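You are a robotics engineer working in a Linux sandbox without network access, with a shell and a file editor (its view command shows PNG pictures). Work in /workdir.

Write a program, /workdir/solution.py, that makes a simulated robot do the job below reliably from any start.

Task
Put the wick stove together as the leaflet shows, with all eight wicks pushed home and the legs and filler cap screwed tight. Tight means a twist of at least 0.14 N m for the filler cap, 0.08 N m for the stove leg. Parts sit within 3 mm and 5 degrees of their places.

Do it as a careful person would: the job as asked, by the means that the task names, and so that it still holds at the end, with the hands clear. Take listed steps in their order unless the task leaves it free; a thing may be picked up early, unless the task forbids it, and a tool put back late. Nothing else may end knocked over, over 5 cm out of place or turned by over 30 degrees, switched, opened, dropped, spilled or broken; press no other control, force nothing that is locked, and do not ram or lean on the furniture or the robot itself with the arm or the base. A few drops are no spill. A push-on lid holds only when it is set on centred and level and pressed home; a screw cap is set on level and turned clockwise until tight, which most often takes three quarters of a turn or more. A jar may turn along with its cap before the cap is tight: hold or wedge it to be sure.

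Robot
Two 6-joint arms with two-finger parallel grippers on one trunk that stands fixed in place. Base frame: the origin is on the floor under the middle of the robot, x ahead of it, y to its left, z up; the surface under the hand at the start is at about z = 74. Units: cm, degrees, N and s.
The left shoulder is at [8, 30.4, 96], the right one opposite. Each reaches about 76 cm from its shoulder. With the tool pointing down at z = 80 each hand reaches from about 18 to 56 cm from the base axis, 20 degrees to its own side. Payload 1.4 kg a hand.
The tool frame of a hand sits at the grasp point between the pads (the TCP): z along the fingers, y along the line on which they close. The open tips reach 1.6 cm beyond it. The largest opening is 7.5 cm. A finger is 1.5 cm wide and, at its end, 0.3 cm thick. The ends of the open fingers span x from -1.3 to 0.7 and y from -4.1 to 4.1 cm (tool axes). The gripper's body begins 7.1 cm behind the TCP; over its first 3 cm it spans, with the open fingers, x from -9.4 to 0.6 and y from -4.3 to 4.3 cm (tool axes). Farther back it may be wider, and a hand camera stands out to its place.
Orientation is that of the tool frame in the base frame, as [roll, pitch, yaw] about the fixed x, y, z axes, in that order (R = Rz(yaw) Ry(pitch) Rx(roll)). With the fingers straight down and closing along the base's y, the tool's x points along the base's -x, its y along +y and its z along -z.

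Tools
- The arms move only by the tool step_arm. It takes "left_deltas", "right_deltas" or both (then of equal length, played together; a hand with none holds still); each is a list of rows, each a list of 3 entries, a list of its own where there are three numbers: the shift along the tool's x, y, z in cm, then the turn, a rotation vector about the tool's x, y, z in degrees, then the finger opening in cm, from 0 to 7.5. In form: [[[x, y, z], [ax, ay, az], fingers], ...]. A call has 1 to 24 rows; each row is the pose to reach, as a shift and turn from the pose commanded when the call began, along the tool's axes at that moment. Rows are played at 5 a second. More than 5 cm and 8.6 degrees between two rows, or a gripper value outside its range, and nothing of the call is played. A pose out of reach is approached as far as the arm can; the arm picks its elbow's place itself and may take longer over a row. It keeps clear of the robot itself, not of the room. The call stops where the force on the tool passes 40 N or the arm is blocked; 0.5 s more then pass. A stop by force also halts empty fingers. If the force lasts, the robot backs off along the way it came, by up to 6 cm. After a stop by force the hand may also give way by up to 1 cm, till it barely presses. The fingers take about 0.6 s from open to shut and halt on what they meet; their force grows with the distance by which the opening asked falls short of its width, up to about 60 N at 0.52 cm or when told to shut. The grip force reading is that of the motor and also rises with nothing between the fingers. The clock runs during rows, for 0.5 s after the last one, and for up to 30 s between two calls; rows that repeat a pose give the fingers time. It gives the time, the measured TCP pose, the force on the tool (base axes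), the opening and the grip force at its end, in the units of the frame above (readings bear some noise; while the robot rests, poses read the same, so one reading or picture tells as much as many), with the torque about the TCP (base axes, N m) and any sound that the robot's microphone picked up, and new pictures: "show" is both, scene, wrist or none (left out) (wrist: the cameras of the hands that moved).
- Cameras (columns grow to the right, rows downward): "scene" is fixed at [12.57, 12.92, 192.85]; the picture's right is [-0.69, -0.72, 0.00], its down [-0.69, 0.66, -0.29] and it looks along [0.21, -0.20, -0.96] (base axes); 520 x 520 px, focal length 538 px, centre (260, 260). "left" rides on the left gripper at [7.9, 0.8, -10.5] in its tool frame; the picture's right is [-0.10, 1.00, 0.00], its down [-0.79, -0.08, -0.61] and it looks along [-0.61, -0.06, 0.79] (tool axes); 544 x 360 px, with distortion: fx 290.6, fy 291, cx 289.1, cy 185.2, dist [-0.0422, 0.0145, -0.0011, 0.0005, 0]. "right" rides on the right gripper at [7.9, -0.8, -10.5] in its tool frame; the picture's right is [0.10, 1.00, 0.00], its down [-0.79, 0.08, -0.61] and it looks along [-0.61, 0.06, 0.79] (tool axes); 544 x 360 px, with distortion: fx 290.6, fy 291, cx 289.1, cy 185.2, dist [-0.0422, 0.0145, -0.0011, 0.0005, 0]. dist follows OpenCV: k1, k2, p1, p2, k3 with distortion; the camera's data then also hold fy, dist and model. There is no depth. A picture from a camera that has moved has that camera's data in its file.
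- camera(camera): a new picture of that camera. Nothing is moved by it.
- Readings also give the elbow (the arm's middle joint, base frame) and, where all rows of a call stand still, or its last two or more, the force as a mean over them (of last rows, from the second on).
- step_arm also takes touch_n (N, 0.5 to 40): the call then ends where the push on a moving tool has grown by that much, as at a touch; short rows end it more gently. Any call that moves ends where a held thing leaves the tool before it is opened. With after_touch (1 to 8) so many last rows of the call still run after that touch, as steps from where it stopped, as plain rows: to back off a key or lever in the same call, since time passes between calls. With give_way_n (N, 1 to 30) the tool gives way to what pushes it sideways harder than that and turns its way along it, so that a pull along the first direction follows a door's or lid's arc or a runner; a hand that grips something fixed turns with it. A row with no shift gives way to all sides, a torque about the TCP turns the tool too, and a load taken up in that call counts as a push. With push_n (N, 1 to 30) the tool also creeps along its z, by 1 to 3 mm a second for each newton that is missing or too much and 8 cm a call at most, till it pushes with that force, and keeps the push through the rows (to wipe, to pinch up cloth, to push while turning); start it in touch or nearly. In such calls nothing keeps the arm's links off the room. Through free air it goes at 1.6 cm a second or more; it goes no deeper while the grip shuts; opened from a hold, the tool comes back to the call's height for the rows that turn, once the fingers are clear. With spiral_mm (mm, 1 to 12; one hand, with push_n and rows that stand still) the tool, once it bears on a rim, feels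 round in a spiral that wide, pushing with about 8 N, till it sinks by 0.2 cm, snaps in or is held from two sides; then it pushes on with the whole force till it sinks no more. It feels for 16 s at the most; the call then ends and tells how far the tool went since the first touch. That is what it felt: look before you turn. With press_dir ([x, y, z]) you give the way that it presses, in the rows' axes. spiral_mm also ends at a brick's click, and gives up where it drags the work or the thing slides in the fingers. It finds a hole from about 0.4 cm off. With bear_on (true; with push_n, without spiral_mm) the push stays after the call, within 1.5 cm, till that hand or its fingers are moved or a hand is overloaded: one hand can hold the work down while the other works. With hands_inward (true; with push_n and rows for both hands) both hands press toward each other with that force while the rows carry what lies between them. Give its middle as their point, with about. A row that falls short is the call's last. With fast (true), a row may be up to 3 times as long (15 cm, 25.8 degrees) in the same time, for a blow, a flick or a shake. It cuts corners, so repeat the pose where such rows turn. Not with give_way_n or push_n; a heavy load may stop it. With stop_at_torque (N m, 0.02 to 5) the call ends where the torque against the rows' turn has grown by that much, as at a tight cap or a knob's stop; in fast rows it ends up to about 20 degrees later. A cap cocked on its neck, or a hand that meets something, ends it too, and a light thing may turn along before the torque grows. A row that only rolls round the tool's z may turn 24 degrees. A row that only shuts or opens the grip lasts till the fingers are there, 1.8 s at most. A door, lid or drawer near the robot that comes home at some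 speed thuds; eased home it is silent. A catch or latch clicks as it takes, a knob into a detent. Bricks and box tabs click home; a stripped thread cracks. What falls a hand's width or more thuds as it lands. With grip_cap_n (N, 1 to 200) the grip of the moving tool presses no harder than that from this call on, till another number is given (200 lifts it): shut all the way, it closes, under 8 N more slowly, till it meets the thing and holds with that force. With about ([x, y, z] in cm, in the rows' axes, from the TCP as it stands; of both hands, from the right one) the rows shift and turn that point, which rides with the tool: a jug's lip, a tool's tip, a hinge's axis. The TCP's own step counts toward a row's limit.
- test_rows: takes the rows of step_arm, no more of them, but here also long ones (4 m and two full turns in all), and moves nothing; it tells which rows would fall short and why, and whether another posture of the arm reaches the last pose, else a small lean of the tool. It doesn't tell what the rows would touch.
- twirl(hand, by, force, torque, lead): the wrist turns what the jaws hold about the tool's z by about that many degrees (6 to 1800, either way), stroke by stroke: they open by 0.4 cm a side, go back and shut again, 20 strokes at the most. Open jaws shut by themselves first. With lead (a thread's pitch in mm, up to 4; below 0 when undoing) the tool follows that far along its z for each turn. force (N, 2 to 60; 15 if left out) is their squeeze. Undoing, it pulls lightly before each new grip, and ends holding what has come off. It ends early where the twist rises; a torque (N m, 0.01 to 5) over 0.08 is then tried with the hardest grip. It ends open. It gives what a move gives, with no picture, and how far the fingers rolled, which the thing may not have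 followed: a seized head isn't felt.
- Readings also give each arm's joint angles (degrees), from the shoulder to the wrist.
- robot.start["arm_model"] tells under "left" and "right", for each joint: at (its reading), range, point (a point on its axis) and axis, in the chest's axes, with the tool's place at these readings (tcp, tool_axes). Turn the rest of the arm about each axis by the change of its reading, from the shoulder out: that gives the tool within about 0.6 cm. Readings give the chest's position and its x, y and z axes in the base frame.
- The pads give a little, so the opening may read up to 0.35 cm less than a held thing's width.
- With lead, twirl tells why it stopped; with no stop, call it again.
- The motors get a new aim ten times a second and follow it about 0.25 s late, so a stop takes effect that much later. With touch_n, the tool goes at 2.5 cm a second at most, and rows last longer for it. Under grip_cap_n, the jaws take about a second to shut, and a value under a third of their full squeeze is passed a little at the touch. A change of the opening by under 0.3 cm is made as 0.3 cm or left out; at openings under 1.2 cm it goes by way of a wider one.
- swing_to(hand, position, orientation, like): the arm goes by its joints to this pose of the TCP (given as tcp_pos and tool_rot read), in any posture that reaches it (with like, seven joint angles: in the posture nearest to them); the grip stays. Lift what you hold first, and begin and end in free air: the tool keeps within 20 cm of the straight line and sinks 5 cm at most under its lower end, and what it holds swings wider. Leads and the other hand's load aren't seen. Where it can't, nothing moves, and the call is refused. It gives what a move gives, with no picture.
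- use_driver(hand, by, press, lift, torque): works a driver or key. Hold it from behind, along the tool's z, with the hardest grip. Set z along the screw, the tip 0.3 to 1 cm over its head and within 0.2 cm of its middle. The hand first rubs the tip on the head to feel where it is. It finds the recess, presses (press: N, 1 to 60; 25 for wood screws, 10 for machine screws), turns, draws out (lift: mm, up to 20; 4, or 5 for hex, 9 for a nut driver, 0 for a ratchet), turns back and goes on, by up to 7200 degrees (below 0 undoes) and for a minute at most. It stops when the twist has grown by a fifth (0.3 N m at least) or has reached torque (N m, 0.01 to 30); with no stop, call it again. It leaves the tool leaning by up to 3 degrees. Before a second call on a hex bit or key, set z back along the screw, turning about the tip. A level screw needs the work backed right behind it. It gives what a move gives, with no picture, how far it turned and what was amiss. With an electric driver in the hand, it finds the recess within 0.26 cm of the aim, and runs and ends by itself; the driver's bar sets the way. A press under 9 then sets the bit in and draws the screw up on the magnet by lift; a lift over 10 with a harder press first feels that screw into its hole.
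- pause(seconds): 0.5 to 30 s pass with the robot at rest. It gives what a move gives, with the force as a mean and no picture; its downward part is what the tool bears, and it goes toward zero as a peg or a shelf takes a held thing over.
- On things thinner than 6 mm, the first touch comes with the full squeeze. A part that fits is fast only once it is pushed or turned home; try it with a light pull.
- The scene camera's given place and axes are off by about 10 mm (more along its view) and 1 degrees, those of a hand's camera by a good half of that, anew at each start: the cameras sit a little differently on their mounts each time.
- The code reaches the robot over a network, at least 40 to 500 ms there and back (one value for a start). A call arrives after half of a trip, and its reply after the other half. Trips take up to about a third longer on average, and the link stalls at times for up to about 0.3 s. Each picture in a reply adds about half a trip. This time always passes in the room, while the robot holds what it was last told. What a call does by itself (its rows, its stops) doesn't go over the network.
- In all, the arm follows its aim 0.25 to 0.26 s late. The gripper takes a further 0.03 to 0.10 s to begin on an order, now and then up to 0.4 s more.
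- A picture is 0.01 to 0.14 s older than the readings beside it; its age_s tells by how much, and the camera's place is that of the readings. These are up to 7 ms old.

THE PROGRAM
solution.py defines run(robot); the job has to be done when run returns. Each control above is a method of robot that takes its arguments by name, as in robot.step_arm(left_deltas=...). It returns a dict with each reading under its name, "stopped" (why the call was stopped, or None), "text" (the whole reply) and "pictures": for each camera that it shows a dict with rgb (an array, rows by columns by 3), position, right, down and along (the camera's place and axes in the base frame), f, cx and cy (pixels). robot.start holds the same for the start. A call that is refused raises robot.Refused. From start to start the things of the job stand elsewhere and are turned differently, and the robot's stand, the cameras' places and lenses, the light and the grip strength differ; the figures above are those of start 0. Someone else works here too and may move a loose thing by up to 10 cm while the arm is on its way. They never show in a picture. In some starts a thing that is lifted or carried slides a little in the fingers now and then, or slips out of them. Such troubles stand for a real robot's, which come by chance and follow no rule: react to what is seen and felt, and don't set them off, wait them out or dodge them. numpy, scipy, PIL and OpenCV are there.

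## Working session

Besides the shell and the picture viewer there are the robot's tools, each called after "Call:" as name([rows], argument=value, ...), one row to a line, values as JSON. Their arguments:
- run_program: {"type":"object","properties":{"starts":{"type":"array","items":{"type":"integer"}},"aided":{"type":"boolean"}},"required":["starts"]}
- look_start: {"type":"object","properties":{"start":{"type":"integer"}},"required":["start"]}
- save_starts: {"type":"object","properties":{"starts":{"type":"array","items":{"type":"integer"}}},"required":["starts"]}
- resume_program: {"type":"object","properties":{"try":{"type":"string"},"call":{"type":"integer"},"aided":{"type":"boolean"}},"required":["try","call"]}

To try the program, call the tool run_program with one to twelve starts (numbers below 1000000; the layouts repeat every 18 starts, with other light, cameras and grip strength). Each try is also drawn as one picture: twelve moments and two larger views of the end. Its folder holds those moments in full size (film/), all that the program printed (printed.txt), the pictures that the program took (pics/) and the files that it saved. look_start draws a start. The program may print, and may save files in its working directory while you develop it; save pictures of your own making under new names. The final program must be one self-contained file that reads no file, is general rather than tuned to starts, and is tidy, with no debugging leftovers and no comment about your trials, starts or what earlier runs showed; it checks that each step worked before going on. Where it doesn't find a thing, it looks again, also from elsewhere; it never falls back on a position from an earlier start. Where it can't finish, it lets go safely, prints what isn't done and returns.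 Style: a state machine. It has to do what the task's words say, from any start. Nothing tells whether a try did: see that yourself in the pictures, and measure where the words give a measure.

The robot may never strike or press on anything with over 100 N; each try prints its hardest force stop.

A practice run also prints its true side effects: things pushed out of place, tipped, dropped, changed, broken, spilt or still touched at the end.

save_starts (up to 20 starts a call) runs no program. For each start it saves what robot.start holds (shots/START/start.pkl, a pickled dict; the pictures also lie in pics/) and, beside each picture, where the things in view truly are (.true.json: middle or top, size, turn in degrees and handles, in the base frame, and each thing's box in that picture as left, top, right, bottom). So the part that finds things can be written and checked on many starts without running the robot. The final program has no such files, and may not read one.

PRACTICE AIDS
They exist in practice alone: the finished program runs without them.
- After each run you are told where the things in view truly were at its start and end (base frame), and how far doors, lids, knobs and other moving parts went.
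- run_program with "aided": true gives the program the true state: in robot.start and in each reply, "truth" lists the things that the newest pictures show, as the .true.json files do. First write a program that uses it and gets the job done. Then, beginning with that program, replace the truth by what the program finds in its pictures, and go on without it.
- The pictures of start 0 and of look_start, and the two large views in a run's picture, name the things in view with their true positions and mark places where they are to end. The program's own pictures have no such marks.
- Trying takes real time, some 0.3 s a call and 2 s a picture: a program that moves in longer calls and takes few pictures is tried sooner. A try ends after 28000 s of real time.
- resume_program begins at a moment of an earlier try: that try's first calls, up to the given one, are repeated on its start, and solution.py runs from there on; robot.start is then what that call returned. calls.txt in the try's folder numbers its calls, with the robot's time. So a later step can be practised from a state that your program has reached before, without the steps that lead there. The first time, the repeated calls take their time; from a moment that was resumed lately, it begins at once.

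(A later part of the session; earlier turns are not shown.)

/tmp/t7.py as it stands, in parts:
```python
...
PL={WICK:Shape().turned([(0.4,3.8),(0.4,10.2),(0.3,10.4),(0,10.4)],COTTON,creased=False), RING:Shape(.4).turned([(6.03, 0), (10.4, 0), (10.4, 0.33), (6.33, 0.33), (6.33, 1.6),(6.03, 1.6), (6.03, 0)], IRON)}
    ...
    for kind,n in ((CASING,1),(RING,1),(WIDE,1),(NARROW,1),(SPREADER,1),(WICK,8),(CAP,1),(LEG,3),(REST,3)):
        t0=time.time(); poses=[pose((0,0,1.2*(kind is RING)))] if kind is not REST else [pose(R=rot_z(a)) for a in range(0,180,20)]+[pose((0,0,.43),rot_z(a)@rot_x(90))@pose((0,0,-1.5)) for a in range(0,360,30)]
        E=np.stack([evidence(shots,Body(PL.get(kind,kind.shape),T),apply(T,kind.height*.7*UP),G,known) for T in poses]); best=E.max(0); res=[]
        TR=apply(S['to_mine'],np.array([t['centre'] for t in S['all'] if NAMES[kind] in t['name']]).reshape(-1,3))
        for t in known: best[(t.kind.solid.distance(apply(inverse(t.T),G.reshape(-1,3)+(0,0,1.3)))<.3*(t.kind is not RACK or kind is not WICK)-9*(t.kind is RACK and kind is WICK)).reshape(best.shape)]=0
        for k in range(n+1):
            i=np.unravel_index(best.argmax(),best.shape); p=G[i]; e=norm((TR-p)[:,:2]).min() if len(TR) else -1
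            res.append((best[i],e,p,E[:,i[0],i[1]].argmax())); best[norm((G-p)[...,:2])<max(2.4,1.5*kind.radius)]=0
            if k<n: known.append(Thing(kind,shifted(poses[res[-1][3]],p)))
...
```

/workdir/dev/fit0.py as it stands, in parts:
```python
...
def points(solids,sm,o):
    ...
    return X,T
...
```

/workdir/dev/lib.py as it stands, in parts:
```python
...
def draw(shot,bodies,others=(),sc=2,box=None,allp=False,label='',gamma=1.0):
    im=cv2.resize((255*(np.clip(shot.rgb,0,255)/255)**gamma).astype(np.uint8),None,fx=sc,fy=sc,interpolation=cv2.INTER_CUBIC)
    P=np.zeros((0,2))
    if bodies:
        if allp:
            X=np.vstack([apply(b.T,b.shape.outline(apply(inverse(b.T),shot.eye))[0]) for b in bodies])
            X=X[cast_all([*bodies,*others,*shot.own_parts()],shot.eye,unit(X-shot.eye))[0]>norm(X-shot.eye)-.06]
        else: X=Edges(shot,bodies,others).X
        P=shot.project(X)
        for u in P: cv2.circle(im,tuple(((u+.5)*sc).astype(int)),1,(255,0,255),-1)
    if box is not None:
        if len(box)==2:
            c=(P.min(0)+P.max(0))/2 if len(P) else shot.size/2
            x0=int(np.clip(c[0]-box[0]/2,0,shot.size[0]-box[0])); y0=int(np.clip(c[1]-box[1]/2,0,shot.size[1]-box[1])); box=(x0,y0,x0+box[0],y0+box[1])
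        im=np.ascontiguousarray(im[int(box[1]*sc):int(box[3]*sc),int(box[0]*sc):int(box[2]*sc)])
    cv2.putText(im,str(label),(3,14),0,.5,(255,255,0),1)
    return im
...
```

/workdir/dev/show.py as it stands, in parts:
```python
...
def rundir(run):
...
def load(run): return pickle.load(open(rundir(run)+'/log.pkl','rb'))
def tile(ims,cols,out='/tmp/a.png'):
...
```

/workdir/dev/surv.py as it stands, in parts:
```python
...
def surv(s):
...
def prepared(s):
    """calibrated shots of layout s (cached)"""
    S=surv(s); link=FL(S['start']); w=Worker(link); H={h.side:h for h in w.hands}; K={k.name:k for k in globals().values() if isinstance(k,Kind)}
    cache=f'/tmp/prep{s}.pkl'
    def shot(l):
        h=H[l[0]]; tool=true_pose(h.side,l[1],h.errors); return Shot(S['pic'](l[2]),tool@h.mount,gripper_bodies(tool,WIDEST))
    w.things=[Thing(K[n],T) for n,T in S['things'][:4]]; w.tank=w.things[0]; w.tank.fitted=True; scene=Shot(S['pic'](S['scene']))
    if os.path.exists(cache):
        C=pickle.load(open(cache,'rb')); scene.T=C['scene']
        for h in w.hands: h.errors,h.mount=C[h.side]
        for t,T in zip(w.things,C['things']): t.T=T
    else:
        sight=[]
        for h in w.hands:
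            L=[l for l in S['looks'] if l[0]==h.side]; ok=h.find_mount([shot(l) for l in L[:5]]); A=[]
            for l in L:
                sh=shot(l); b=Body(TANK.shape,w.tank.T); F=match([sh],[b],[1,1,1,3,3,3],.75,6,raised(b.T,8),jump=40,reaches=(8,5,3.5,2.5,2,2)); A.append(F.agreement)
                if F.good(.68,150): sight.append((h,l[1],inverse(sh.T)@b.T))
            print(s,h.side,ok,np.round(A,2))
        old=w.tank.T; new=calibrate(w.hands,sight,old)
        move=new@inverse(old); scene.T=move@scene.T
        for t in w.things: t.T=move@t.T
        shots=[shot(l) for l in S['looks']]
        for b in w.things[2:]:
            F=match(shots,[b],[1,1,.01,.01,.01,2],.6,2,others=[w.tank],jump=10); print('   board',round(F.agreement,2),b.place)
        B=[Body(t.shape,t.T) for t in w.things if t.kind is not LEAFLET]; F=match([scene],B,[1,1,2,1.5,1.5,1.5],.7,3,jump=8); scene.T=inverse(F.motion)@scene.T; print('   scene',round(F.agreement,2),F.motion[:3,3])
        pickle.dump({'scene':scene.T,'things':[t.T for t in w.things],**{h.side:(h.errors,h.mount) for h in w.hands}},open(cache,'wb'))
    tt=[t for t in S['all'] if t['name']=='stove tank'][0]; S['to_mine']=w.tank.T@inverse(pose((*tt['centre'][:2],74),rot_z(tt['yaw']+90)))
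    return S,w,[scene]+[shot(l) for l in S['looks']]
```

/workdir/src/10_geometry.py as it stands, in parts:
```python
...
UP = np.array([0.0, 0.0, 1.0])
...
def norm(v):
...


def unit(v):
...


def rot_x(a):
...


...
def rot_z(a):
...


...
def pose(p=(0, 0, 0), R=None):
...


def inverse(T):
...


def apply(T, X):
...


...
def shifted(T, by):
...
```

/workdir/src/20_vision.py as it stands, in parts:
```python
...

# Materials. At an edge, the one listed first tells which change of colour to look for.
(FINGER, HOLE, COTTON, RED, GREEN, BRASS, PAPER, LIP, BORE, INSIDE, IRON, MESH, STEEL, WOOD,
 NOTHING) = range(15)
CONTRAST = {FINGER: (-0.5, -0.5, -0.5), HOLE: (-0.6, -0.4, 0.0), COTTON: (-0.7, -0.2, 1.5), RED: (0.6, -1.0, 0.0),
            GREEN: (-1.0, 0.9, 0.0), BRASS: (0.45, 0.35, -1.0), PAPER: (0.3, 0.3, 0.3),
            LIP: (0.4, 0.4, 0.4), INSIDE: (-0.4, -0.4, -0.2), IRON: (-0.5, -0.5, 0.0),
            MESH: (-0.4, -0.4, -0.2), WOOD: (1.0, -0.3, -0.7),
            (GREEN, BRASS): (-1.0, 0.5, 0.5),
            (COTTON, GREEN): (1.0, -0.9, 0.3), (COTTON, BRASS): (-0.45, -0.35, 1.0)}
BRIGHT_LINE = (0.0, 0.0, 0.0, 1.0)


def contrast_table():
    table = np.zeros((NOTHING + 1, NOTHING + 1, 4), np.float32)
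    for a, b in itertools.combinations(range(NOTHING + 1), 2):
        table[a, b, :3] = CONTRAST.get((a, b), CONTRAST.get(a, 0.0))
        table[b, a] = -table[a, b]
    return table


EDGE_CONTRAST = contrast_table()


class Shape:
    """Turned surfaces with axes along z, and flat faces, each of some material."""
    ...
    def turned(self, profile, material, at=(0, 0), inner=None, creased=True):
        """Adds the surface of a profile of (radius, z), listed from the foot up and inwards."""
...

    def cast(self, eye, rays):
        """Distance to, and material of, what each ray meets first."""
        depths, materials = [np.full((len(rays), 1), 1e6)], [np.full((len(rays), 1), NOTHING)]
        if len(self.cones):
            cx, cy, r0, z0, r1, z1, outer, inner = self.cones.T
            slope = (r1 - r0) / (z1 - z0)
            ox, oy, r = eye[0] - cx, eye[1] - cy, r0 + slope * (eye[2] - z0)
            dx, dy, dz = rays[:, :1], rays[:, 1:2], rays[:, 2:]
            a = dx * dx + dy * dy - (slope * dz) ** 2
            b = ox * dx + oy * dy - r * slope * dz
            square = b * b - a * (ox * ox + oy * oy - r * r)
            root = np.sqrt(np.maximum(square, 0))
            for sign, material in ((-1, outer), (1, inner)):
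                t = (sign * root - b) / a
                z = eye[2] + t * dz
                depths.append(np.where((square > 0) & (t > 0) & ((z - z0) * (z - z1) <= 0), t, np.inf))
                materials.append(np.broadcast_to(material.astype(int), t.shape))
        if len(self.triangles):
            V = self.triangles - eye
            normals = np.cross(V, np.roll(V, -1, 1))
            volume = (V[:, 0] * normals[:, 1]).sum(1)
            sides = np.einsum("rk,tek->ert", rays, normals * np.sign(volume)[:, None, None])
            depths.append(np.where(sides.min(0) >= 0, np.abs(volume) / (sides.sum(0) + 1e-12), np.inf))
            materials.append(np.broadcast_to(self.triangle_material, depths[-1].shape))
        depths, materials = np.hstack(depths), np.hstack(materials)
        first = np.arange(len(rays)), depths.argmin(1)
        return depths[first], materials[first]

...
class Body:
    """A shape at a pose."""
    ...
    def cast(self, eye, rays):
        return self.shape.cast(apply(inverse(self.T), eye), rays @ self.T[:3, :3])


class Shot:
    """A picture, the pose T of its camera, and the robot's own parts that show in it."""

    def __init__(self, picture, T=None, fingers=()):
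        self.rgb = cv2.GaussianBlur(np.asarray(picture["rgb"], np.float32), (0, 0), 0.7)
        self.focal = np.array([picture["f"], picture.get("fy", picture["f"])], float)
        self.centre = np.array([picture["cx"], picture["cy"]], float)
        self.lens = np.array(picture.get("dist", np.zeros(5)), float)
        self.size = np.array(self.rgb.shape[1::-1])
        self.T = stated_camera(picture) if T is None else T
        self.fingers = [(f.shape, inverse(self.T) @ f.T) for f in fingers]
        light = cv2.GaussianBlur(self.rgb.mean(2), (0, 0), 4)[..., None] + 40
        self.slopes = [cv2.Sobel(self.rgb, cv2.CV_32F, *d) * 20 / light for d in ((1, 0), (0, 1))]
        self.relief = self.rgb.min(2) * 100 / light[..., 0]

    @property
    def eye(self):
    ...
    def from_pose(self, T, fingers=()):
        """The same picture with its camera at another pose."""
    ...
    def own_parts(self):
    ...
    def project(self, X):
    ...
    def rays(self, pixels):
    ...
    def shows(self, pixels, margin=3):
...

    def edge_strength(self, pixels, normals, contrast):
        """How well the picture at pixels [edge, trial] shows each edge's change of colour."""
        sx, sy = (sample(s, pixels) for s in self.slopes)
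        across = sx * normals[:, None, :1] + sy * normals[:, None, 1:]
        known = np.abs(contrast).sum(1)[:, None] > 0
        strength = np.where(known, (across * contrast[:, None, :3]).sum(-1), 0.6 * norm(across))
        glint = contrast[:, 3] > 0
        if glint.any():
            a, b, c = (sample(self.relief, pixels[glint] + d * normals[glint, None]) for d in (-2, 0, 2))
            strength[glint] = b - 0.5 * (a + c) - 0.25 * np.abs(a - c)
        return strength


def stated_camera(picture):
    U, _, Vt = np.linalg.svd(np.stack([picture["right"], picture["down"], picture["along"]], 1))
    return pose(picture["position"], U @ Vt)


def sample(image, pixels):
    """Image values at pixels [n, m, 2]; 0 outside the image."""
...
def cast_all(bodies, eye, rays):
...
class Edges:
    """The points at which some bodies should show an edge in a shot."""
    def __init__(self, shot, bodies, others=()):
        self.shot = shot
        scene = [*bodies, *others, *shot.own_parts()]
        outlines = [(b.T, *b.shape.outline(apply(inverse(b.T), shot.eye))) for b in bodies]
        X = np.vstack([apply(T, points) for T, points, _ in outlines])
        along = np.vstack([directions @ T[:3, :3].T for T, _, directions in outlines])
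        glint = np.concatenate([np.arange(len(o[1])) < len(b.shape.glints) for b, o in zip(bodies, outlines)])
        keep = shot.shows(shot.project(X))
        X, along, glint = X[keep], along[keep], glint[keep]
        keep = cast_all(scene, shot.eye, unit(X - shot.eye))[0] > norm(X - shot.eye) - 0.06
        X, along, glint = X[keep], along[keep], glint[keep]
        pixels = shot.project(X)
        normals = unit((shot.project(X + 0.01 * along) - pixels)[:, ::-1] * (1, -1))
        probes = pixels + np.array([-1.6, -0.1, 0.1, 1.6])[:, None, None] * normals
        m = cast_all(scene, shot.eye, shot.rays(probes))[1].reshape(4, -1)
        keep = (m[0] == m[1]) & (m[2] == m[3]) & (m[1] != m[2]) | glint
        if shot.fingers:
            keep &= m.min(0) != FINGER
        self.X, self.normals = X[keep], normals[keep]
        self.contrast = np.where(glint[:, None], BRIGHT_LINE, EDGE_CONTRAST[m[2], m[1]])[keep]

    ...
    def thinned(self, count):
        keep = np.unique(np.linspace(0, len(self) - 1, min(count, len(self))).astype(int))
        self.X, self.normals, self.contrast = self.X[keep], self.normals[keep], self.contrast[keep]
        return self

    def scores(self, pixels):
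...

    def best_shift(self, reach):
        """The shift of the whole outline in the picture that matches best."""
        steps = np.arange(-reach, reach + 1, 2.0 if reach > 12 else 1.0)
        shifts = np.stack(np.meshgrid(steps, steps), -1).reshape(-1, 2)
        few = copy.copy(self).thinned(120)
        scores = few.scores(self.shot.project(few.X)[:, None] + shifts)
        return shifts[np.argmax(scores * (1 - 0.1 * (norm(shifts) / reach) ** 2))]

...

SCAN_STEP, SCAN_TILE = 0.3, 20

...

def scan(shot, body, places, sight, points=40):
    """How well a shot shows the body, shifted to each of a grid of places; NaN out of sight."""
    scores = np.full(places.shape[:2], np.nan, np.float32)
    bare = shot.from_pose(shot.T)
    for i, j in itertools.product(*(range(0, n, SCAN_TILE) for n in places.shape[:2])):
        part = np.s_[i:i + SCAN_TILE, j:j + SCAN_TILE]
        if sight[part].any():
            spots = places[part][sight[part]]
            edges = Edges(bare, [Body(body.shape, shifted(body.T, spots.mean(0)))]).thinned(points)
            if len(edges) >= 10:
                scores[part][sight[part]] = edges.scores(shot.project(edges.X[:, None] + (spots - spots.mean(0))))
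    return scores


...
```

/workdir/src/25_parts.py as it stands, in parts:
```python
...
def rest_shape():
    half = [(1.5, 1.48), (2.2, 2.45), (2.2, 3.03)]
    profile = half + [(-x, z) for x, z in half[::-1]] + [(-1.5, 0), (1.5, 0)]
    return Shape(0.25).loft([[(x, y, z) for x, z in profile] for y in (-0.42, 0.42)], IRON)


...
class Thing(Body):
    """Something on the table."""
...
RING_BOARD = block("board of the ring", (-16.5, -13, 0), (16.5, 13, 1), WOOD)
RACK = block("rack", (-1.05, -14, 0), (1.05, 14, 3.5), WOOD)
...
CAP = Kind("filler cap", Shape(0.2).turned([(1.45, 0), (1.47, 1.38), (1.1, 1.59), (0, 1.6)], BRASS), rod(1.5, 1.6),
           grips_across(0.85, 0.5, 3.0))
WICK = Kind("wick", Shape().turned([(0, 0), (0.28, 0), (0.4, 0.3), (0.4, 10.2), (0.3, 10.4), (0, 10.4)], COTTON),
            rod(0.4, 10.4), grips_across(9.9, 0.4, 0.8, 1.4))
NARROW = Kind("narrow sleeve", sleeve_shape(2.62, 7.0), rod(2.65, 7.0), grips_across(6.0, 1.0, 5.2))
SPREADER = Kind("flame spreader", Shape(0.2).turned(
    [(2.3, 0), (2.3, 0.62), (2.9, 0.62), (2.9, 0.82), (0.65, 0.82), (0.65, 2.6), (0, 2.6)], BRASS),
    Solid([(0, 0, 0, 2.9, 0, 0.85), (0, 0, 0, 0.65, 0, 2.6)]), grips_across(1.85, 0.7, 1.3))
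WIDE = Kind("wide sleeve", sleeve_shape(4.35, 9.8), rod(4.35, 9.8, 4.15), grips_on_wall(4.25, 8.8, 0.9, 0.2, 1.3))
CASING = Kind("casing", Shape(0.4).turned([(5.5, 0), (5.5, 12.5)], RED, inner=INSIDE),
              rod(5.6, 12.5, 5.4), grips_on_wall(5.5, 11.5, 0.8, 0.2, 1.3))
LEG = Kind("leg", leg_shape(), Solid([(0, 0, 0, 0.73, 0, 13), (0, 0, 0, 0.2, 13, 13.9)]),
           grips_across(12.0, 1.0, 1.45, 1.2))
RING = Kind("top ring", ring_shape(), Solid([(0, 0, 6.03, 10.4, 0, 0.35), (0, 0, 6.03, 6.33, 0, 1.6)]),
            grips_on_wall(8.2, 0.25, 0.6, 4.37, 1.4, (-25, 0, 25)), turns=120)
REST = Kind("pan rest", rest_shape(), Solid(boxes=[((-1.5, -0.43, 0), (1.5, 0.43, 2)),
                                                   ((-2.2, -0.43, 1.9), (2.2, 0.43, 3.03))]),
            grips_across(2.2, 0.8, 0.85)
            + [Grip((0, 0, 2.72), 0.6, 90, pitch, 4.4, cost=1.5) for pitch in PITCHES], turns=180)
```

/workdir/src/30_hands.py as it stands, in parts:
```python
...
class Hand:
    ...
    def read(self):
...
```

```bash
cd /workdir && python3 - <<'E'
p='src/20_vision.py'; s=open(p).read()
s=s.replace('''BRIGHT_LINE = (0.0, 0.0, 0.0, 1.0)
''','''BRIGHT_LINE = (0.0, 0.0, 0.0, 1.0)

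# Colours, as ranges of log(red / green), log(blue / green) and log(brightness) against the table's.
COLOURS = {COTTON: ((0.045, 0.21), (-0.15, 0.14), (-0.45, 2)), LIP: ((0.04, 0.17), (-0.09, 0.16), (-0.6, 2)),
           IRON: ((0.035, 0.19), (0.0, 0.18), (-3, 0.35)), BRASS: ((0.1, 0.6), (-2, -0.55), (-3, 2)),
           RED: ((0.55, 3), (-0.6, 0.2), (-3, 2)), GREEN: ((-2, -0.2), (-0.45, 0.05), (-3, 2)),
           WOOD: ((0.17, 0.45), (-0.48, -0.16), (-3, 2))}
COMMON_TINTS = np.array([(0, 0), (0.28, -0.29), (0.09, 0.07)])  # table, wood and grey
TABLE_TINT = np.array([-0.08, -0.07])
''')
s=s.replace('''        self.relief = self.rgb.min(2) * 100 / light[..., 0]
''','''        self.relief = self.rgb.min(2) * 100 / light[..., 0]
        self.tints, self.likenesses = balanced_tints(self.rgb), {}
''')
s=s.replace('''    def edge_strength(self''','''    def likeness(self, material):
        """How far each pixel has the material's colour, from 0 to 1."""
        if material not in self.likenesses:
            low, high = np.array(COLOURS[material], np.float32).T
            inside = np.minimum(self.tints - low, high - self.tints) / np.float32((0.04, 0.04, 0.2))
            self.likenesses[material] = np.clip(0.5 + inside.min(2), 0, 1)
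        return self.likenesses[material]

    def edge_strength(self''')
s=s.replace('''def stated_camera(''','''def balanced_tints(rgb):
    """The colours of a picture, freed of the camera's cast and gain."""
    logs = np.log(rgb + 8)
    tints = np.stack([logs[..., 0] - logs[..., 1], logs[..., 2] - logs[..., 1], logs.mean(2)], 2)
    some = tints[::8, ::8].reshape(-1, 3)
    casts = TABLE_TINT + np.array(list(itertools.product(np.arange(-0.06, 0.061, 0.015), repeat=2)))
    near = np.stack([np.exp(-(cdist(casts + tint, some[:, :2]) / 0.025) ** 2) for tint in COMMON_TINTS])
    best = np.sqrt(near.mean(2)).sum(0).argmax()
    weights = near[:2, best].sum(0) + 1e-6
    return tints - np.float32([*casts[best], np.average(some[:, 2], weights=weights)])


def stated_camera(''')
s=s.replace('''        self.X, self.normals = X[keep], normals[keep]
''','''        self.X, self.normals, self.sides = X[keep], normals[keep], m[1:3].T[keep]
''')
s=s.replace('''        self.X, self.normals, self.contrast = self.X[keep], self.normals[keep], self.contrast[keep]
        return self
''','''        self.X, self.normals, self.sides, self.contrast = (
            values[keep] for values in (self.X, self.normals, self.sides, self.contrast))
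        return self
''')
s=s.replace('''    def best_shift(self''','''    def colour_scores(self, pixels, material):
        """How far the material's colour lies on its side of the outline, and only there."""
        side = np.diff((self.sides == material).astype(int))[:, 0]
        step = 1.8 * (side[:, None] * self.normals)[side != 0, None]
        if len(step) == 0:
            return np.zeros(pixels.shape[1])
        inner, outer = (sample(self.shot.likeness(material), pixels[side != 0] + d) for d in (step, -1.5 * step))
        return (inner - outer).mean(0)

    def best_shift(self''')
i=s.index("def scan(")
s=s[:i]+'''class Sketch:
    """What is looked for in a search: a shape in some postures, a point on it and its colour there."""

    def __init__(self, shape, mark, colour=None, postures=(np.eye(4),)):
        self.shape, self.mark, self.colour, self.postures = shape, np.array(mark, float), colour, postures

    def scan(self, shot, posture, places, wanted):
        """How well a shot shows the sketch at those of a grid of places that are wanted."""
        scores = np.zeros(places.shape[:2], np.float32)
        bare = shot.from_pose(shot.T)
        for i, j in itertools.product(*(range(0, n, SCAN_TILE) for n in places.shape[:2])):
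            part = np.s_[i:i + SCAN_TILE, j:j + SCAN_TILE]
            if wanted[part].any():
                spots = places[part][wanted[part]]
                edges = Edges(bare, [Body(self.shape, shifted(posture, spots.mean(0)))]).thinned(40)
                if len(edges) >= 8:
                    pixels = shot.project(edges.X[:, None] + (spots - spots.mean(0)))
                    sharp = np.clip(edges.scores(pixels) / 12, 0, 1)
                    fitting = sharp if self.colour is None else edges.colour_scores(pixels, self.colour)
                    scores[part][wanted[part]] = np.sqrt(sharp * np.maximum(fitting, 0))
        return cv2.dilate(scores, np.ones((5, 5), np.uint8))

    def evidence(self, shots, places, others):
        """How well the shots together show each posture at each of the places, from 0 to 1."""
        total, count = np.zeros((len(self.postures), *places.shape[:2])), np.zeros(places.shape[:2])
        marks = places + apply(self.postures[0], self.mark)
        for shot in shots:
            wanted = sight = in_sight(shot, marks, others)
            if self.colour is not None:
                wanted = sight & (sample(cv2.blur(shot.likeness(self.colour), (5, 5)), shot.project(marks)) > 0.3)
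            total += [sight * self.scan(shot, posture, places, wanted) for posture in self.postures]
            count += sight
        return np.array([cv2.GaussianBlur(t / (count + 0.7), (0, 0), 1) for t in total])


def in_sight(shot, points, others):
    """Which of a grid of points are in the picture, near enough and hidden by nothing."""
    coarse = points[::4, ::4]
    distance = norm(coarse - shot.eye)
    sight = shot.shows(shot.project(coarse), 12) & (distance < (65 if shot.fingers else 200))
    bodies = [*others, *shot.own_parts()]
    if bodies:
        sight[sight] = cast_all(bodies, shot.eye, unit(coarse[sight] - shot.eye))[0] > distance[sight] - 2.0
    return sight.repeat(4, 0).repeat(4, 1)[:len(points), :points.shape[1]]
'''
open(p,'w').write(s)
s=open('/tmp/t7.py').read()
s=s.replace("NAMES={",'''REST_POSTURES=[pose(R=rot_z(a)) for a in range(0,180,20)]+[pose((0,0,.43),rot_z(a)@rot_x(90))@pose((0,0,-1.5)) for a in range(0,360,30)]
SK={CASING:Sketch(CASING.shape,(0,0,7),RED),RING:Sketch(PL[RING],(8.3,0,.3),IRON,[pose(1.2*UP)]),WIDE:Sketch(WIDE.shape,(0,0,7)),NARROW:Sketch(NARROW.shape,(0,0,5)),SPREADER:Sketch(SPREADER.shape,(0,0,1),BRASS),
 WICK:Sketch(PL[WICK],(0,0,9),COTTON),CAP:Sketch(CAP.shape,(0,0,1),BRASS),LEG:Sketch(LEG.shape,(0,0,13),LIP),REST:Sketch(REST.shape,(0,0,1),IRON,REST_POSTURES)}
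NAMES={''')
i=s.index("t0=time.time(); poses="); j=s.index("best=E.max(0)")
s=s[:i]+"t0=time.time(); poses=SK[kind].postures; E=SK[kind].evidence(shots,G,known); "+s[j:]
s=s.replace("res.append((best[i],","res.append((100*best[i],")
open('/tmp/t7.py','w').write(s)
E
export OMP_NUM_THREADS=1 OPENBLAS_NUM_THREADS=1; time (python3 /tmp/t7.py 0 1 2 3 > /tmp/o1 & python3 /tmp/t7.py 11 12 13 17 > /tmp/o2; wait); cat /tmp/o1 /tmp/o2
```

```text
0 casi 55/24 e0.7|ring 56/14 e0.4|wide 66/24 e0.3|narr 61/33 e0.2|spre 69/10 e0.2|wick 73-50/47 e24.2|cap 36/36|leg 42,40,40/37|rest 41,37,33/32 e12.0,8.9,6.6 20s
1 casi 55/23 e0.5|ring 53/15 e0.1|wide 59/33 e0.2|narr 59/31 e0.0|spre 61/20 e0.1|wick 74-54/53 e25.0|cap 66/45|leg 41,39,39/39|rest 44,36,34/30 e31.9,42.8,38.7 21s
2 casi 31/11 e1.3|ring 53/18 e0.5|wide 53/20 e0.4|narr 53/34 e0.2|spre 50/12 e0.4|wick 78-41/40 e52.2|cap 49/42|leg 38,32,32/31|rest 47,42,31/31 e0.4,25.2,62.4 23s
3 casi 38/14 e1.4|ring 56/15 e0.2|wide 55/30 e0.2|narr 64/32 e0.2|spre 53/17 e0.5|wick 74-52/51 e16.5|cap 63/37|leg 37,36,36/36|rest 52,38,33/31 e35.7,49.9,47.4 25s
11 casi 22/10 e1.7|ring 55/15 e0.2|wide 38/29 e1.2|narr 71/32 e0.2|spre 63/23 e0.1|wick 81-53/48 e0.8|cap 72/38 e0.7|leg 38,37,36/34 e81.1,52.1,79.8|rest 44,37,34/33 e0.7,62.1,0.1 22s
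12 casi 43/19 e0.7|ring 57/16 e0.3|wide 51/27 e0.2|narr 62/31 e0.2|spre 62/13 e0.2|wick 84-44/41 e2.1|cap 45/45|leg 37,36,35/35|rest 53,43,38/37 e0.9,7.1,0.4 24s
13 casi 23/11 e1.1|ring 54/15 e0.3|wide 63/32 e0.3|narr 69/34 e0.1|spre 70/8 e0.3|wick 78-62/49 e0.7|cap 38/38|leg 39,35,34/34|rest 45,40,37/36 e0.1,66.3,83.8 23s
17 casi 30/9 e0.3|ring 56/14 e0.1|wide 70/27 e0.1|narr 60/35 e0.2|spre 52/13 e0.2|wick 70-37/35 e43.9|cap 51/36|leg 39,39,37/36|rest 45,41,41/40 e0.4,0.4,51.8 23s
real	2m28.117s
user	4m46.056s
sys	0m0.858s
```

```bash
cd /workdir && rm -f /tmp/a.png; cat > /tmp/t9.py <<'E'
exec(open('/workdir/dev/surv.py').read())
s=int(sys.argv[1]); S,w,shots=prepared(s); K={k.name:k for k in globals().values() if isinstance(k,Kind)}; F=pickle.load(open(f'/tmp/found{s}.pkl','rb')); ims=[]
for i in map(int,sys.argv[2:]):
    sh=shots[i]; im=draw(sh,[Thing(K[n],T) for n,T in F if K[n] in (WICK,LEG,CAP,REST)],sc=1,allp=True)[:360]
    ims.append(im); ims.append((255*np.stack([sh.likeness(IRON),sh.likeness(LIP),sh.likeness(BRASS)],2)).astype(np.uint8)[:360])
tile(ims[::2]+ims[1::2],len(ims)//2)
E
python3 /tmp/t9.py 0 7 8 15
```

```text
Traceback (most recent call last):
  File "/tmp/t9.py", line 4, in <module>
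    sh=shots[i]; im=draw(sh,[Thing(K[n],T) for n,T in F if K[n] in (WICK,LEG,CAP,REST)],sc=1,allp=True)[:360]
                    ~~~~^^^^^^^^^^^^^^^^^^^^^^^^^^^^^^^^^^^^^^^^^^^^^^^^^^^^^^^^^^^^^^^^^^^^^^^^^^^^^^^
  File "<string>", line 17, in draw
cv2.error: OpenCV(4.12.0) :-1: error: (-5:Bad argument) in function 'circle'
> Overload resolution failed:
>  - Can't parse 'center'. Sequence item with index 0 has a wrong type
>  - Can't parse 'center'. Sequence item with index 0 has a wrong type
```

View /tmp/a.png

```text
The path /tmp/a.png does not exist. Please provide a valid path.
```

```bash
cd /workdir && sed -i 's/for u in P: cv2.circle/for u in np.clip(P,-99,9999): cv2.circle/' dev/lib.py && python3 /tmp/t9.py 0 7 8 15
```

```text
(no output)
```

View /tmp/a.png

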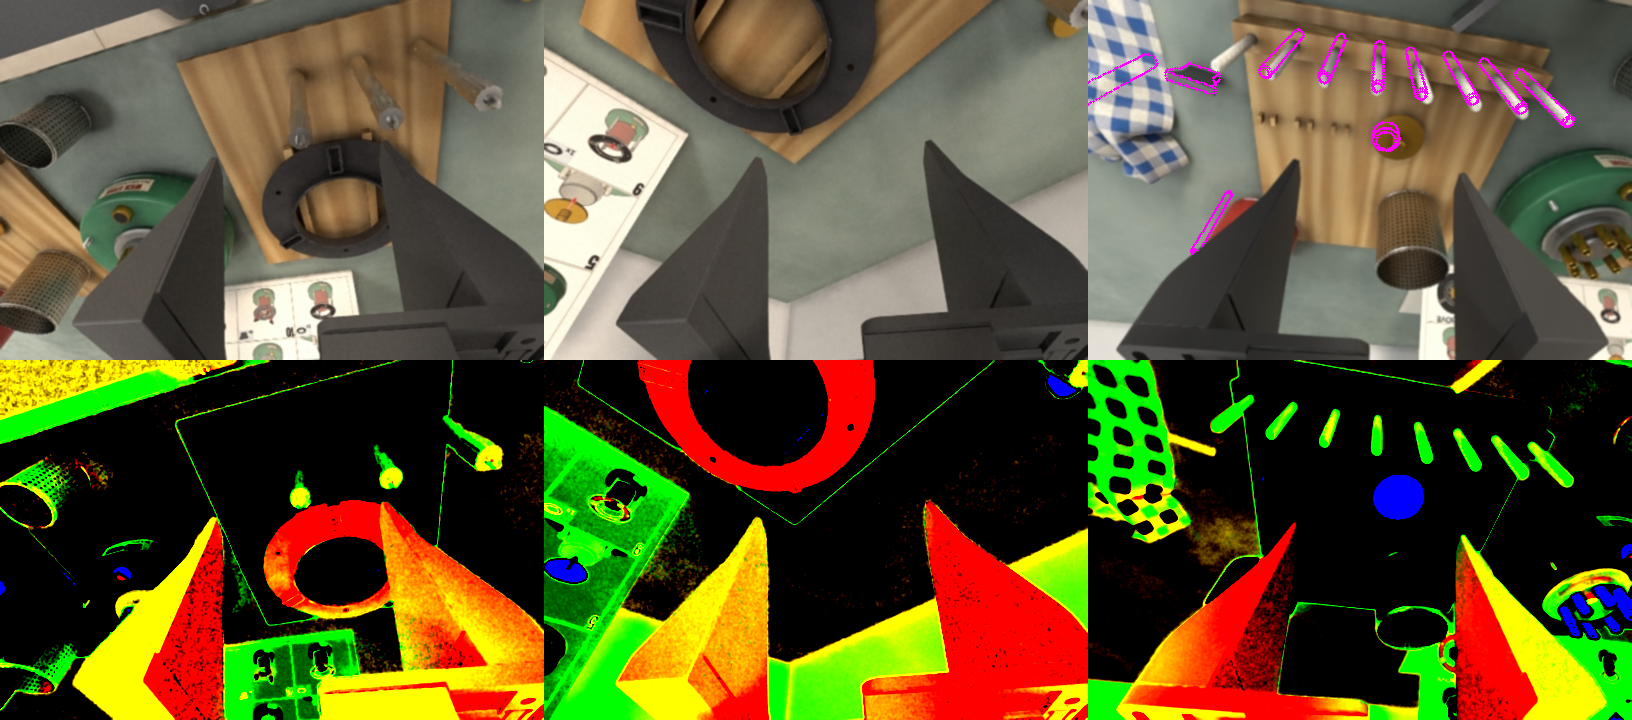

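```bash
cd /workdir
rm -f /tmp/a.png; cat > /tmp/t10.py <<'E'
exec(open('/workdir/dev/surv.py').read())
ims=[];ims2=[]
for s in (0,1,2,3,8,11,12,13,14,17):
    S,w,shots=prepared(s)
    for t in [t for t in S['all'] if t['name']=='pan rest'][:2]:
        c=apply(S['to_mine'],t['centre'])
        ok=[sh for sh in shots[1:] if sh.shows(sh.project(c),30) and cast_all(sh.own_parts(),sh.eye,unit(c-sh.eye)[None])[0][0]>1e5]
        if not ok: continue
        sh=min(ok,key=lambda sh:norm(sh.eye-c)); u,v=sh.project(c).astype(int); box=np.s_[v-30:v+30,u-30:u+30]
        ims.append(cv2.resize(np.clip(sh.rgb[box],0,255).astype(np.uint8),None,fx=2.5,fy=2.5,interpolation=cv2.INTER_CUBIC))
        T=sh.tints[box]; ims2.append(cv2.resize(np.clip(np.stack([T[...,0]*1000+60,-T[...,2]*250,T[...,1]*1000+60],2),0,255).astype(np.uint8),None,fx=2.5,fy=2.5,interpolation=cv2.INTER_NEAREST))
n=10; tile(ims[:n]+ims2[:n]+ims[n:]+[ims[0]*0]*(2*n-len(ims))+ims2[n:],n)
E
python3 /tmp/t10.py
```

```text
(no output)
```

View /tmp/a.png

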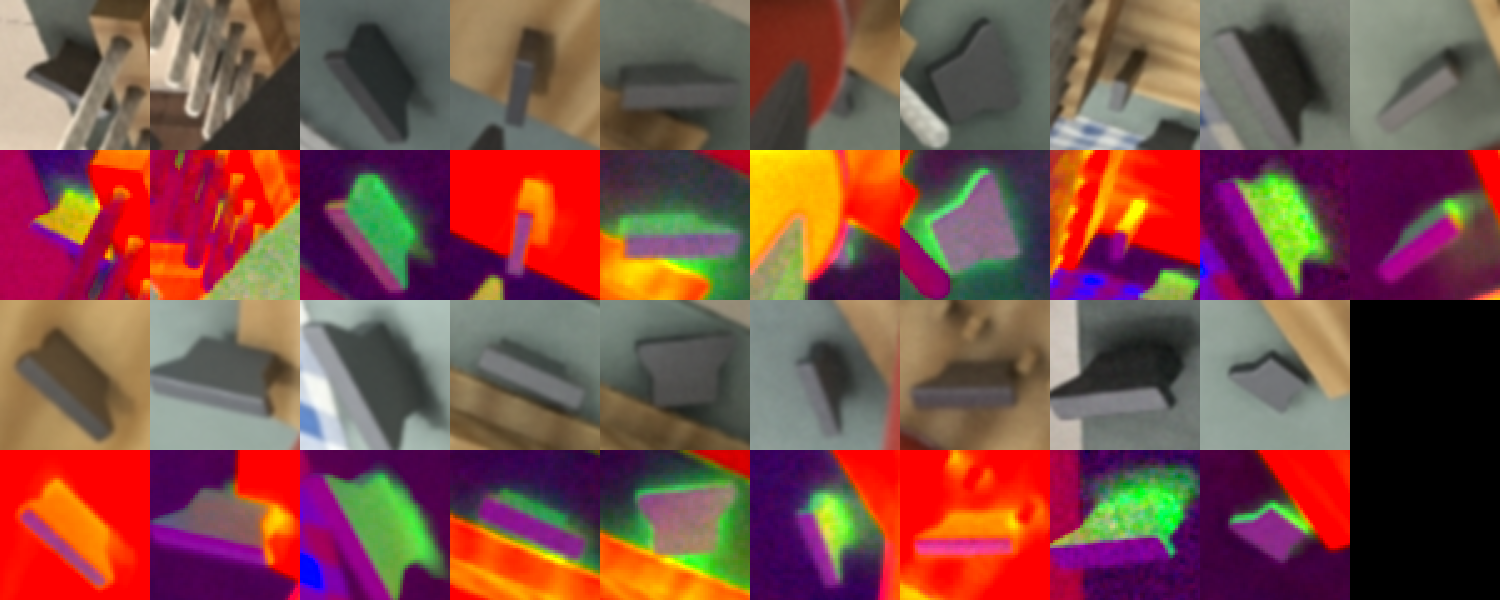

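```bash
cd /workdir && python3 - <<'E'
p='src/20_vision.py'; s=open(p).read()
i=s.index("# Materials."); j=s.index("def contrast_table")
s=s[:i]+'''# Materials. At an edge, the one listed first tells which change of colour to look for.
# Cast iron shows light where it faces up, and dark elsewhere.
(FINGER, HOLE, COTTON, RED, GREEN, BRASS, PAPER, LIP, BORE, INSIDE, LIT, IRON, MESH, STEEL, WOOD,
 NOTHING, CAST) = range(17)
CONTRAST = {FINGER: (-0.5, -0.5, -0.5), HOLE: (-0.6, -0.4, 0.0), COTTON: (-0.7, -0.2, 1.5),
            RED: (0.6, -1.0, 0.0), GREEN: (-1.0, 0.9, 0.0), BRASS: (0.45, 0.35, -1.0),
            PAPER: (0.3, 0.3, 0.3), LIP: (0.4, 0.4, 0.4), INSIDE: (-0.4, -0.4, -0.2),
            LIT: (0.6, -1.8, 1.3), IRON: (-0.5, -0.5, 0.0), MESH: (-0.4, -0.4, -0.2),
            WOOD: (1.0, -0.3, -0.7), (GREEN, BRASS): (-1.0, 0.5, 0.5), (LIT, IRON): (0.4, 0.4, 0.4),
            (COTTON, GREEN): (1.0, -0.9, 0.3), (COTTON, BRASS): (-0.45, -0.35, 1.0)}
BRIGHT_LINE = (0.0, 0.0, 0.0, 1.0)

# Colours, as ranges of log(red / green), log(blue / green) and log(brightness) against the table's.
COLOURS = {COTTON: ((0.045, 0.21), (-0.15, 0.14), (-0.45, 2)), LIP: ((0.04, 0.17), (-0.09, 0.16), (-0.6, 2)),
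           LIT: ((0.04, 0.18), (0.015, 0.17), (-0.8, 0.45)), IRON: ((0.035, 0.19), (0.0, 0.18), (-3, -0.2)),
           BRASS: ((0.1, 0.6), (-2, -0.55), (-3, 2)), RED: ((0.55, 3), (-0.6, 0.2), (-3, 2)),
           GREEN: ((-2, -0.2), (-0.45, 0.05), (-3, 2)), WOOD: ((0.17, 0.45), (-0.48, -0.16), (-3, 2))}
COMMON_TINTS = np.array([(0, 0), (0.28, -0.29), (0.09, 0.07)])  # table, wood and grey
TABLE_TINT = np.array([-0.08, -0.07])


'''+s[j:]
s=s.replace('''    def cast(self, eye, rays):
        """Distance to''','''    def cast(self, eye, rays, up):
        """Distance to''')
s=s.replace('''            materials.append(np.broadcast_to(self.triangle_material, depths[-1].shape))
''','''            shade = np.where(np.abs(unit(normals.sum(1)) @ up) > 0.7, LIT, IRON)
            material = np.where(self.triangle_material == CAST, shade, self.triangle_material)
            materials.append(np.broadcast_to(material, depths[-1].shape))
''')
s=s.replace("rays @ self.T[:3, :3])\n","rays @ self.T[:3, :3], self.T[2, :3])\n")
s=s.replace('''    def __init__(self, picture, T=None, fingers=()):''','''    def __init__(self, picture, T, fingers):''')
s=s.replace("        self.T = stated_camera(picture) if T is None else T\n","        self.T = T\n")
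s=s.replace('''        self.tints, self.likenesses = balanced_tints(self.rgb), {}
''','''        self.tints, self.maps = balanced_tints(self.rgb), {}
''')
i=s.index("    def likeness(self"); j=s.index("    def edge_strength(self")
s=s[:i]+'''    def likeness(self, material):
        """How far each pixel has the material's colour, from 0 to 1."""
        if material not in self.maps:
            low, high = np.array(COLOURS[material], np.float32).T
            inside = np.minimum(self.tints - low, high - self.tints) / np.float32((0.04, 0.04, 0.2))
            self.maps[material] = np.clip(0.5 + inside.min(2), 0, 1)
        return self.maps[material]

    def beside_fingers(self):
        """1 for the pixels that do not show the camera's own gripper."""
        if FINGER not in self.maps:
            pixels = np.stack(np.meshgrid(*(np.arange(2, n, 4) for n in self.size)), -1)
            free = cast_all(self.own_parts(), self.eye, self.rays(pixels))[1] == NOTHING
            free = cv2.erode(free.reshape(pixels.shape[:2]).astype(np.float32), np.ones((3, 3), np.uint8))
            self.maps[FINGER] = cv2.resize(free, self.size, interpolation=cv2.INTER_NEAREST)
        return self.maps[FINGER]

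    def uncovered(self, hulls):
        """1 for the pixels that show neither the gripper nor one of the hulls (sets of points)."""
        free = self.beside_fingers().copy()
        for points in hulls:
            points = points[apply(inverse(self.T), points)[:, 2] > 2]
            if len(points) > 2:
                corners = cv2.convexHull(np.clip(self.project(points), -3000, 3000).astype(np.int32))
                cv2.fillConvexPoly(free, corners, 0)
                cv2.polylines(free, [corners], True, 0, 5)
        return free

    def beside_cloth(self):
        """1 for the pixels that show no blue checked cloth."""
        blue = (self.tints[..., 1] > 0.22).astype(np.float32)
        return 1 - cv2.morphologyEx(cv2.medianBlur(blue, 3), cv2.MORPH_CLOSE, np.ones((29, 29), np.uint8))

'''+s[j:]
s=s.replace("def colour_scores(self, pixels, material):","def colour_scores(self, pixels, material, likeness):")
s=s.replace("sample(self.shot.likeness(material), pixels[side != 0] + d)","sample(likeness, pixels[side != 0] + d)")
s=s.replace("def scan(self, shot, posture, places, wanted):","def scan(self, shot, likeness, posture, places, wanted):")
s=s.replace("edges.colour_scores(pixels, self.colour)","edges.colour_scores(pixels, self.colour, likeness)")
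i=s.index("    def evidence(self")
s=s[:i]+'''    def evidence(self, shots, places, hulls):
        """How well the shots together show each posture at each of the places, from 0 to 1."""
        total, count = np.zeros((len(self.postures), *places.shape[:2])), np.zeros(places.shape[:2])
        marks = places + apply(self.postures[0], self.mark)
        for shot in shots:
            free, pixels = shot.uncovered(hulls) * shot.beside_cloth(), shot.project(marks)
            sight = (sample(free, pixels) > 0.5) & shot.shows(pixels, 10) & (norm(marks - shot.eye) < FARTHEST)
            likeness = free if self.colour is None else free * shot.likeness(self.colour)
            wanted = sight & (sample(cv2.dilate(likeness, np.ones((3, 3), np.uint8)), pixels) > 0.5)
            total += [sight * self.scan(shot, likeness, posture, places, wanted) for posture in self.postures]
            count += sight
        return np.array([cv2.GaussianBlur(t / (count + 0.7), (0, 0), 1) for t in total])
'''
s=s.replace("SCAN_STEP, SCAN_TILE = 0.3, 20","SCAN_STEP, SCAN_TILE, FARTHEST = 0.3, 20, 65.0")
open(p,'w').write(s)
p='src/25_parts.py'; s=open(p).read()
s=s.replace("for y in (-0.42, 0.42)], IRON)","for y in (-0.42, 0.42)], CAST)")
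open(p,'w').write(s)
s=open('dev/surv.py').read()
s=s.replace("scene=Shot(S['pic'](S['scene']))","scene=Shot(S['pic'](S['scene']),stated_camera(S['pic'](S['scene'])),())")
open('dev/surv.py','w').write(s)
s=open('/tmp/t7.py').read()
s=s.replace("REST_POSTURES=[pose(R=rot_z(a)) for a in range(0,180,20)]+[pose((0,0,.43),rot_z(a)@rot_x(90))@pose((0,0,-1.5)) for a in range(0,360,30)]","STAND=[pose(R=rot_z(a)) for a in range(0,180,15)]; LIE=[pose((0,0,.43),rot_z(a)@rot_x(90))@pose((0,0,-1.7)) for a in range(0,360,30)]")
s=s.replace("LEG:Sketch(LEG.shape,(0,0,13),LIP),REST:Sketch(REST.shape,(0,0,1),IRON,REST_POSTURES)}","LEG:Sketch(Shape(.2).turned([(.73,11.5),(.73,13),(0,13)],LIP),(0,0,13),LIP),REST:[Sketch(REST.shape,(0,0,3.03),LIT,STAND),Sketch(REST.shape,(0,.42,1.7),LIT,LIE)]}")
s=s.replace("poses=SK[kind].postures; E=SK[kind].evidence(shots,G,known); ","sk=SK[kind] if kind is REST else [SK[kind]]; poses=[T for k in sk for T in k.postures]; hulls=[apply(t.T,t.kind.hull) for t in known if t.kind is not RACK]; E=np.vstack([k.evidence(shots[1:],G,hulls) for k in sk]); ")
s=s.replace("        for k in range(n+1):","        if kind is WICK: best[RACK.solid.distance(apply(inverse(known[2].T),G.reshape(-1,3)+UP)).reshape(best.shape)>.3]=0\n        if kind is LEG: best[RING_BOARD.solid.distance(apply(inverse(boards[0].T),G.reshape(-1,3))).reshape(best.shape)>.3]=0\n        for k in range(n+1):")
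s=s.replace("Sketch(CASING.shape,(0,0,7),RED)","Sketch(Shape(.4).turned([(5.5,0),(5.5,12.5)],RED),(0,0,7),RED)")
open('/tmp/t7.py','w').write(s)
E
export OMP_NUM_THREADS=1 OPENBLAS_NUM_THREADS=1; time (python3 /tmp/t7.py 0 1 2 3 > /tmp/o1 & python3 /tmp/t7.py 11 12 13 17 > /tmp/o2; wait); cat /tmp/o1 /tmp/o2
```

```text
0 casi 53/16 e0.8|ring 52/12 e0.2|wide 58/24 e0.1|narr 50/39 e0.2|spre 67/5 e0.2|wick 60-40/38 e1.5|cap 7/5|leg 32,24,23/21|rest 64,49,35/29 e12.0,0.3,45.7 6s
1 casi 49/14 e0.8|ring 50/13 e0.1|wide 55/15 e0.2|narr 54/23 e0.0|spre 53/24 e0.1|wick 61-47/31 e1.8|cap 61/23|leg 18,14,13/12|rest 75,63,46/28 e0.2,0.1,31.6 5s
2 casi 38/8 e0.8|ring 50/19 e0.5|wide 44/21 e0.3|narr 44/21 e0.2|spre 38/10 e0.4|wick 70-44/34 e1.9|cap 30/17|leg 28,20,18/17|rest 69,67,59/32 e0.2,25.0,0.7 5s
3 casi 55/18 e0.4|ring 53/15 e0.2|wide 52/19 e0.2|narr 54/28 e0.2|spre 55/14 e0.5|wick 59-38/20 e0.8|cap 47/5|leg 23,18,17/15|rest 58,54,35/27 e35.7,0.2,16.6 5s
11 casi 40/10 e1.3|ring 53/15 e0.2|wide 31/20 e1.4|narr 69/29 e0.1|spre 59/22 e0.2|wick 77-29/14 e0.8|cap 67/11 e0.6|leg 20,14,14/13 e2.9,5.4,2.1|rest 67,67,66/29 e0.2,0.2,0.3 5s
12 casi 60/13 e0.5|ring 56/15 e0.3|wide 43/19 e0.2|narr 52/22 e0.2|spre 60/11 e0.2|wick 77-40/37 e2.1|cap 31/11|leg 17,15,15/14|rest 58,54,41/32 e1.1,6.8,0.1 6s
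13 casi 17/10 e1.0|ring 50/15 e0.3|wide 54/26 e0.3|narr 60/25 e0.1|spre 72/13 e0.3|wick 70-53/37 e0.7|cap 34/18|leg 23,21,19/17|rest 76,66,63/33 e0.3,0.1,35.1 6s
17 casi 46/11 e0.4|ring 52/15 e0.1|wide 56/25 e0.4|narr 55/25 e0.2|spre 49/13 e0.4|wick 66-35/34 e1.2|cap 39/17|leg 22,19,17/17|rest 75,66,59/33 e17.9,0.4,0.2 7s
real	0m56.453s
user	1m46.302s
sys	0m0.925s
```

```bash
cd /workdir && cp /tmp/t7.py dev/t_margins.py; rm -f /tmp/a.png; cat > /tmp/t11.py <<'E'
exec(open('/workdir/dev/surv.py').read())
ims=[];ims2=[]
for s in (1,3,11,12,17):
    S,w,shots=prepared(s); B=w.things[2]; sh=shots[7]
    L=[Body(LEG.shape,B.T@pose((-12.5,y,1))) for y in (9.6,3.8,-2)]
    u,v=np.clip(sh.project(apply(L[1].T,(0,0,8))).astype(int),(100,70),(444,290)); box=np.s_[v-70:v+70,u-100:u+100]
    ims.append(draw(sh,L,sc=1.5,box=(u-100,v-70,u+100,v+70)) if s in (3,) else draw(sh,[],sc=1.5,box=(u-100,v-70,u+100,v+70)))
    ims2.append(cv2.resize((255*np.stack([sh.likeness(LIT),sh.likeness(LIP),sh.likeness(COTTON)],2)).astype(np.uint8)[box],None,fx=1.5,fy=1.5))
tile(ims+ims2,5)
E
python3 /tmp/t11.py
```

```text
(no output)
```

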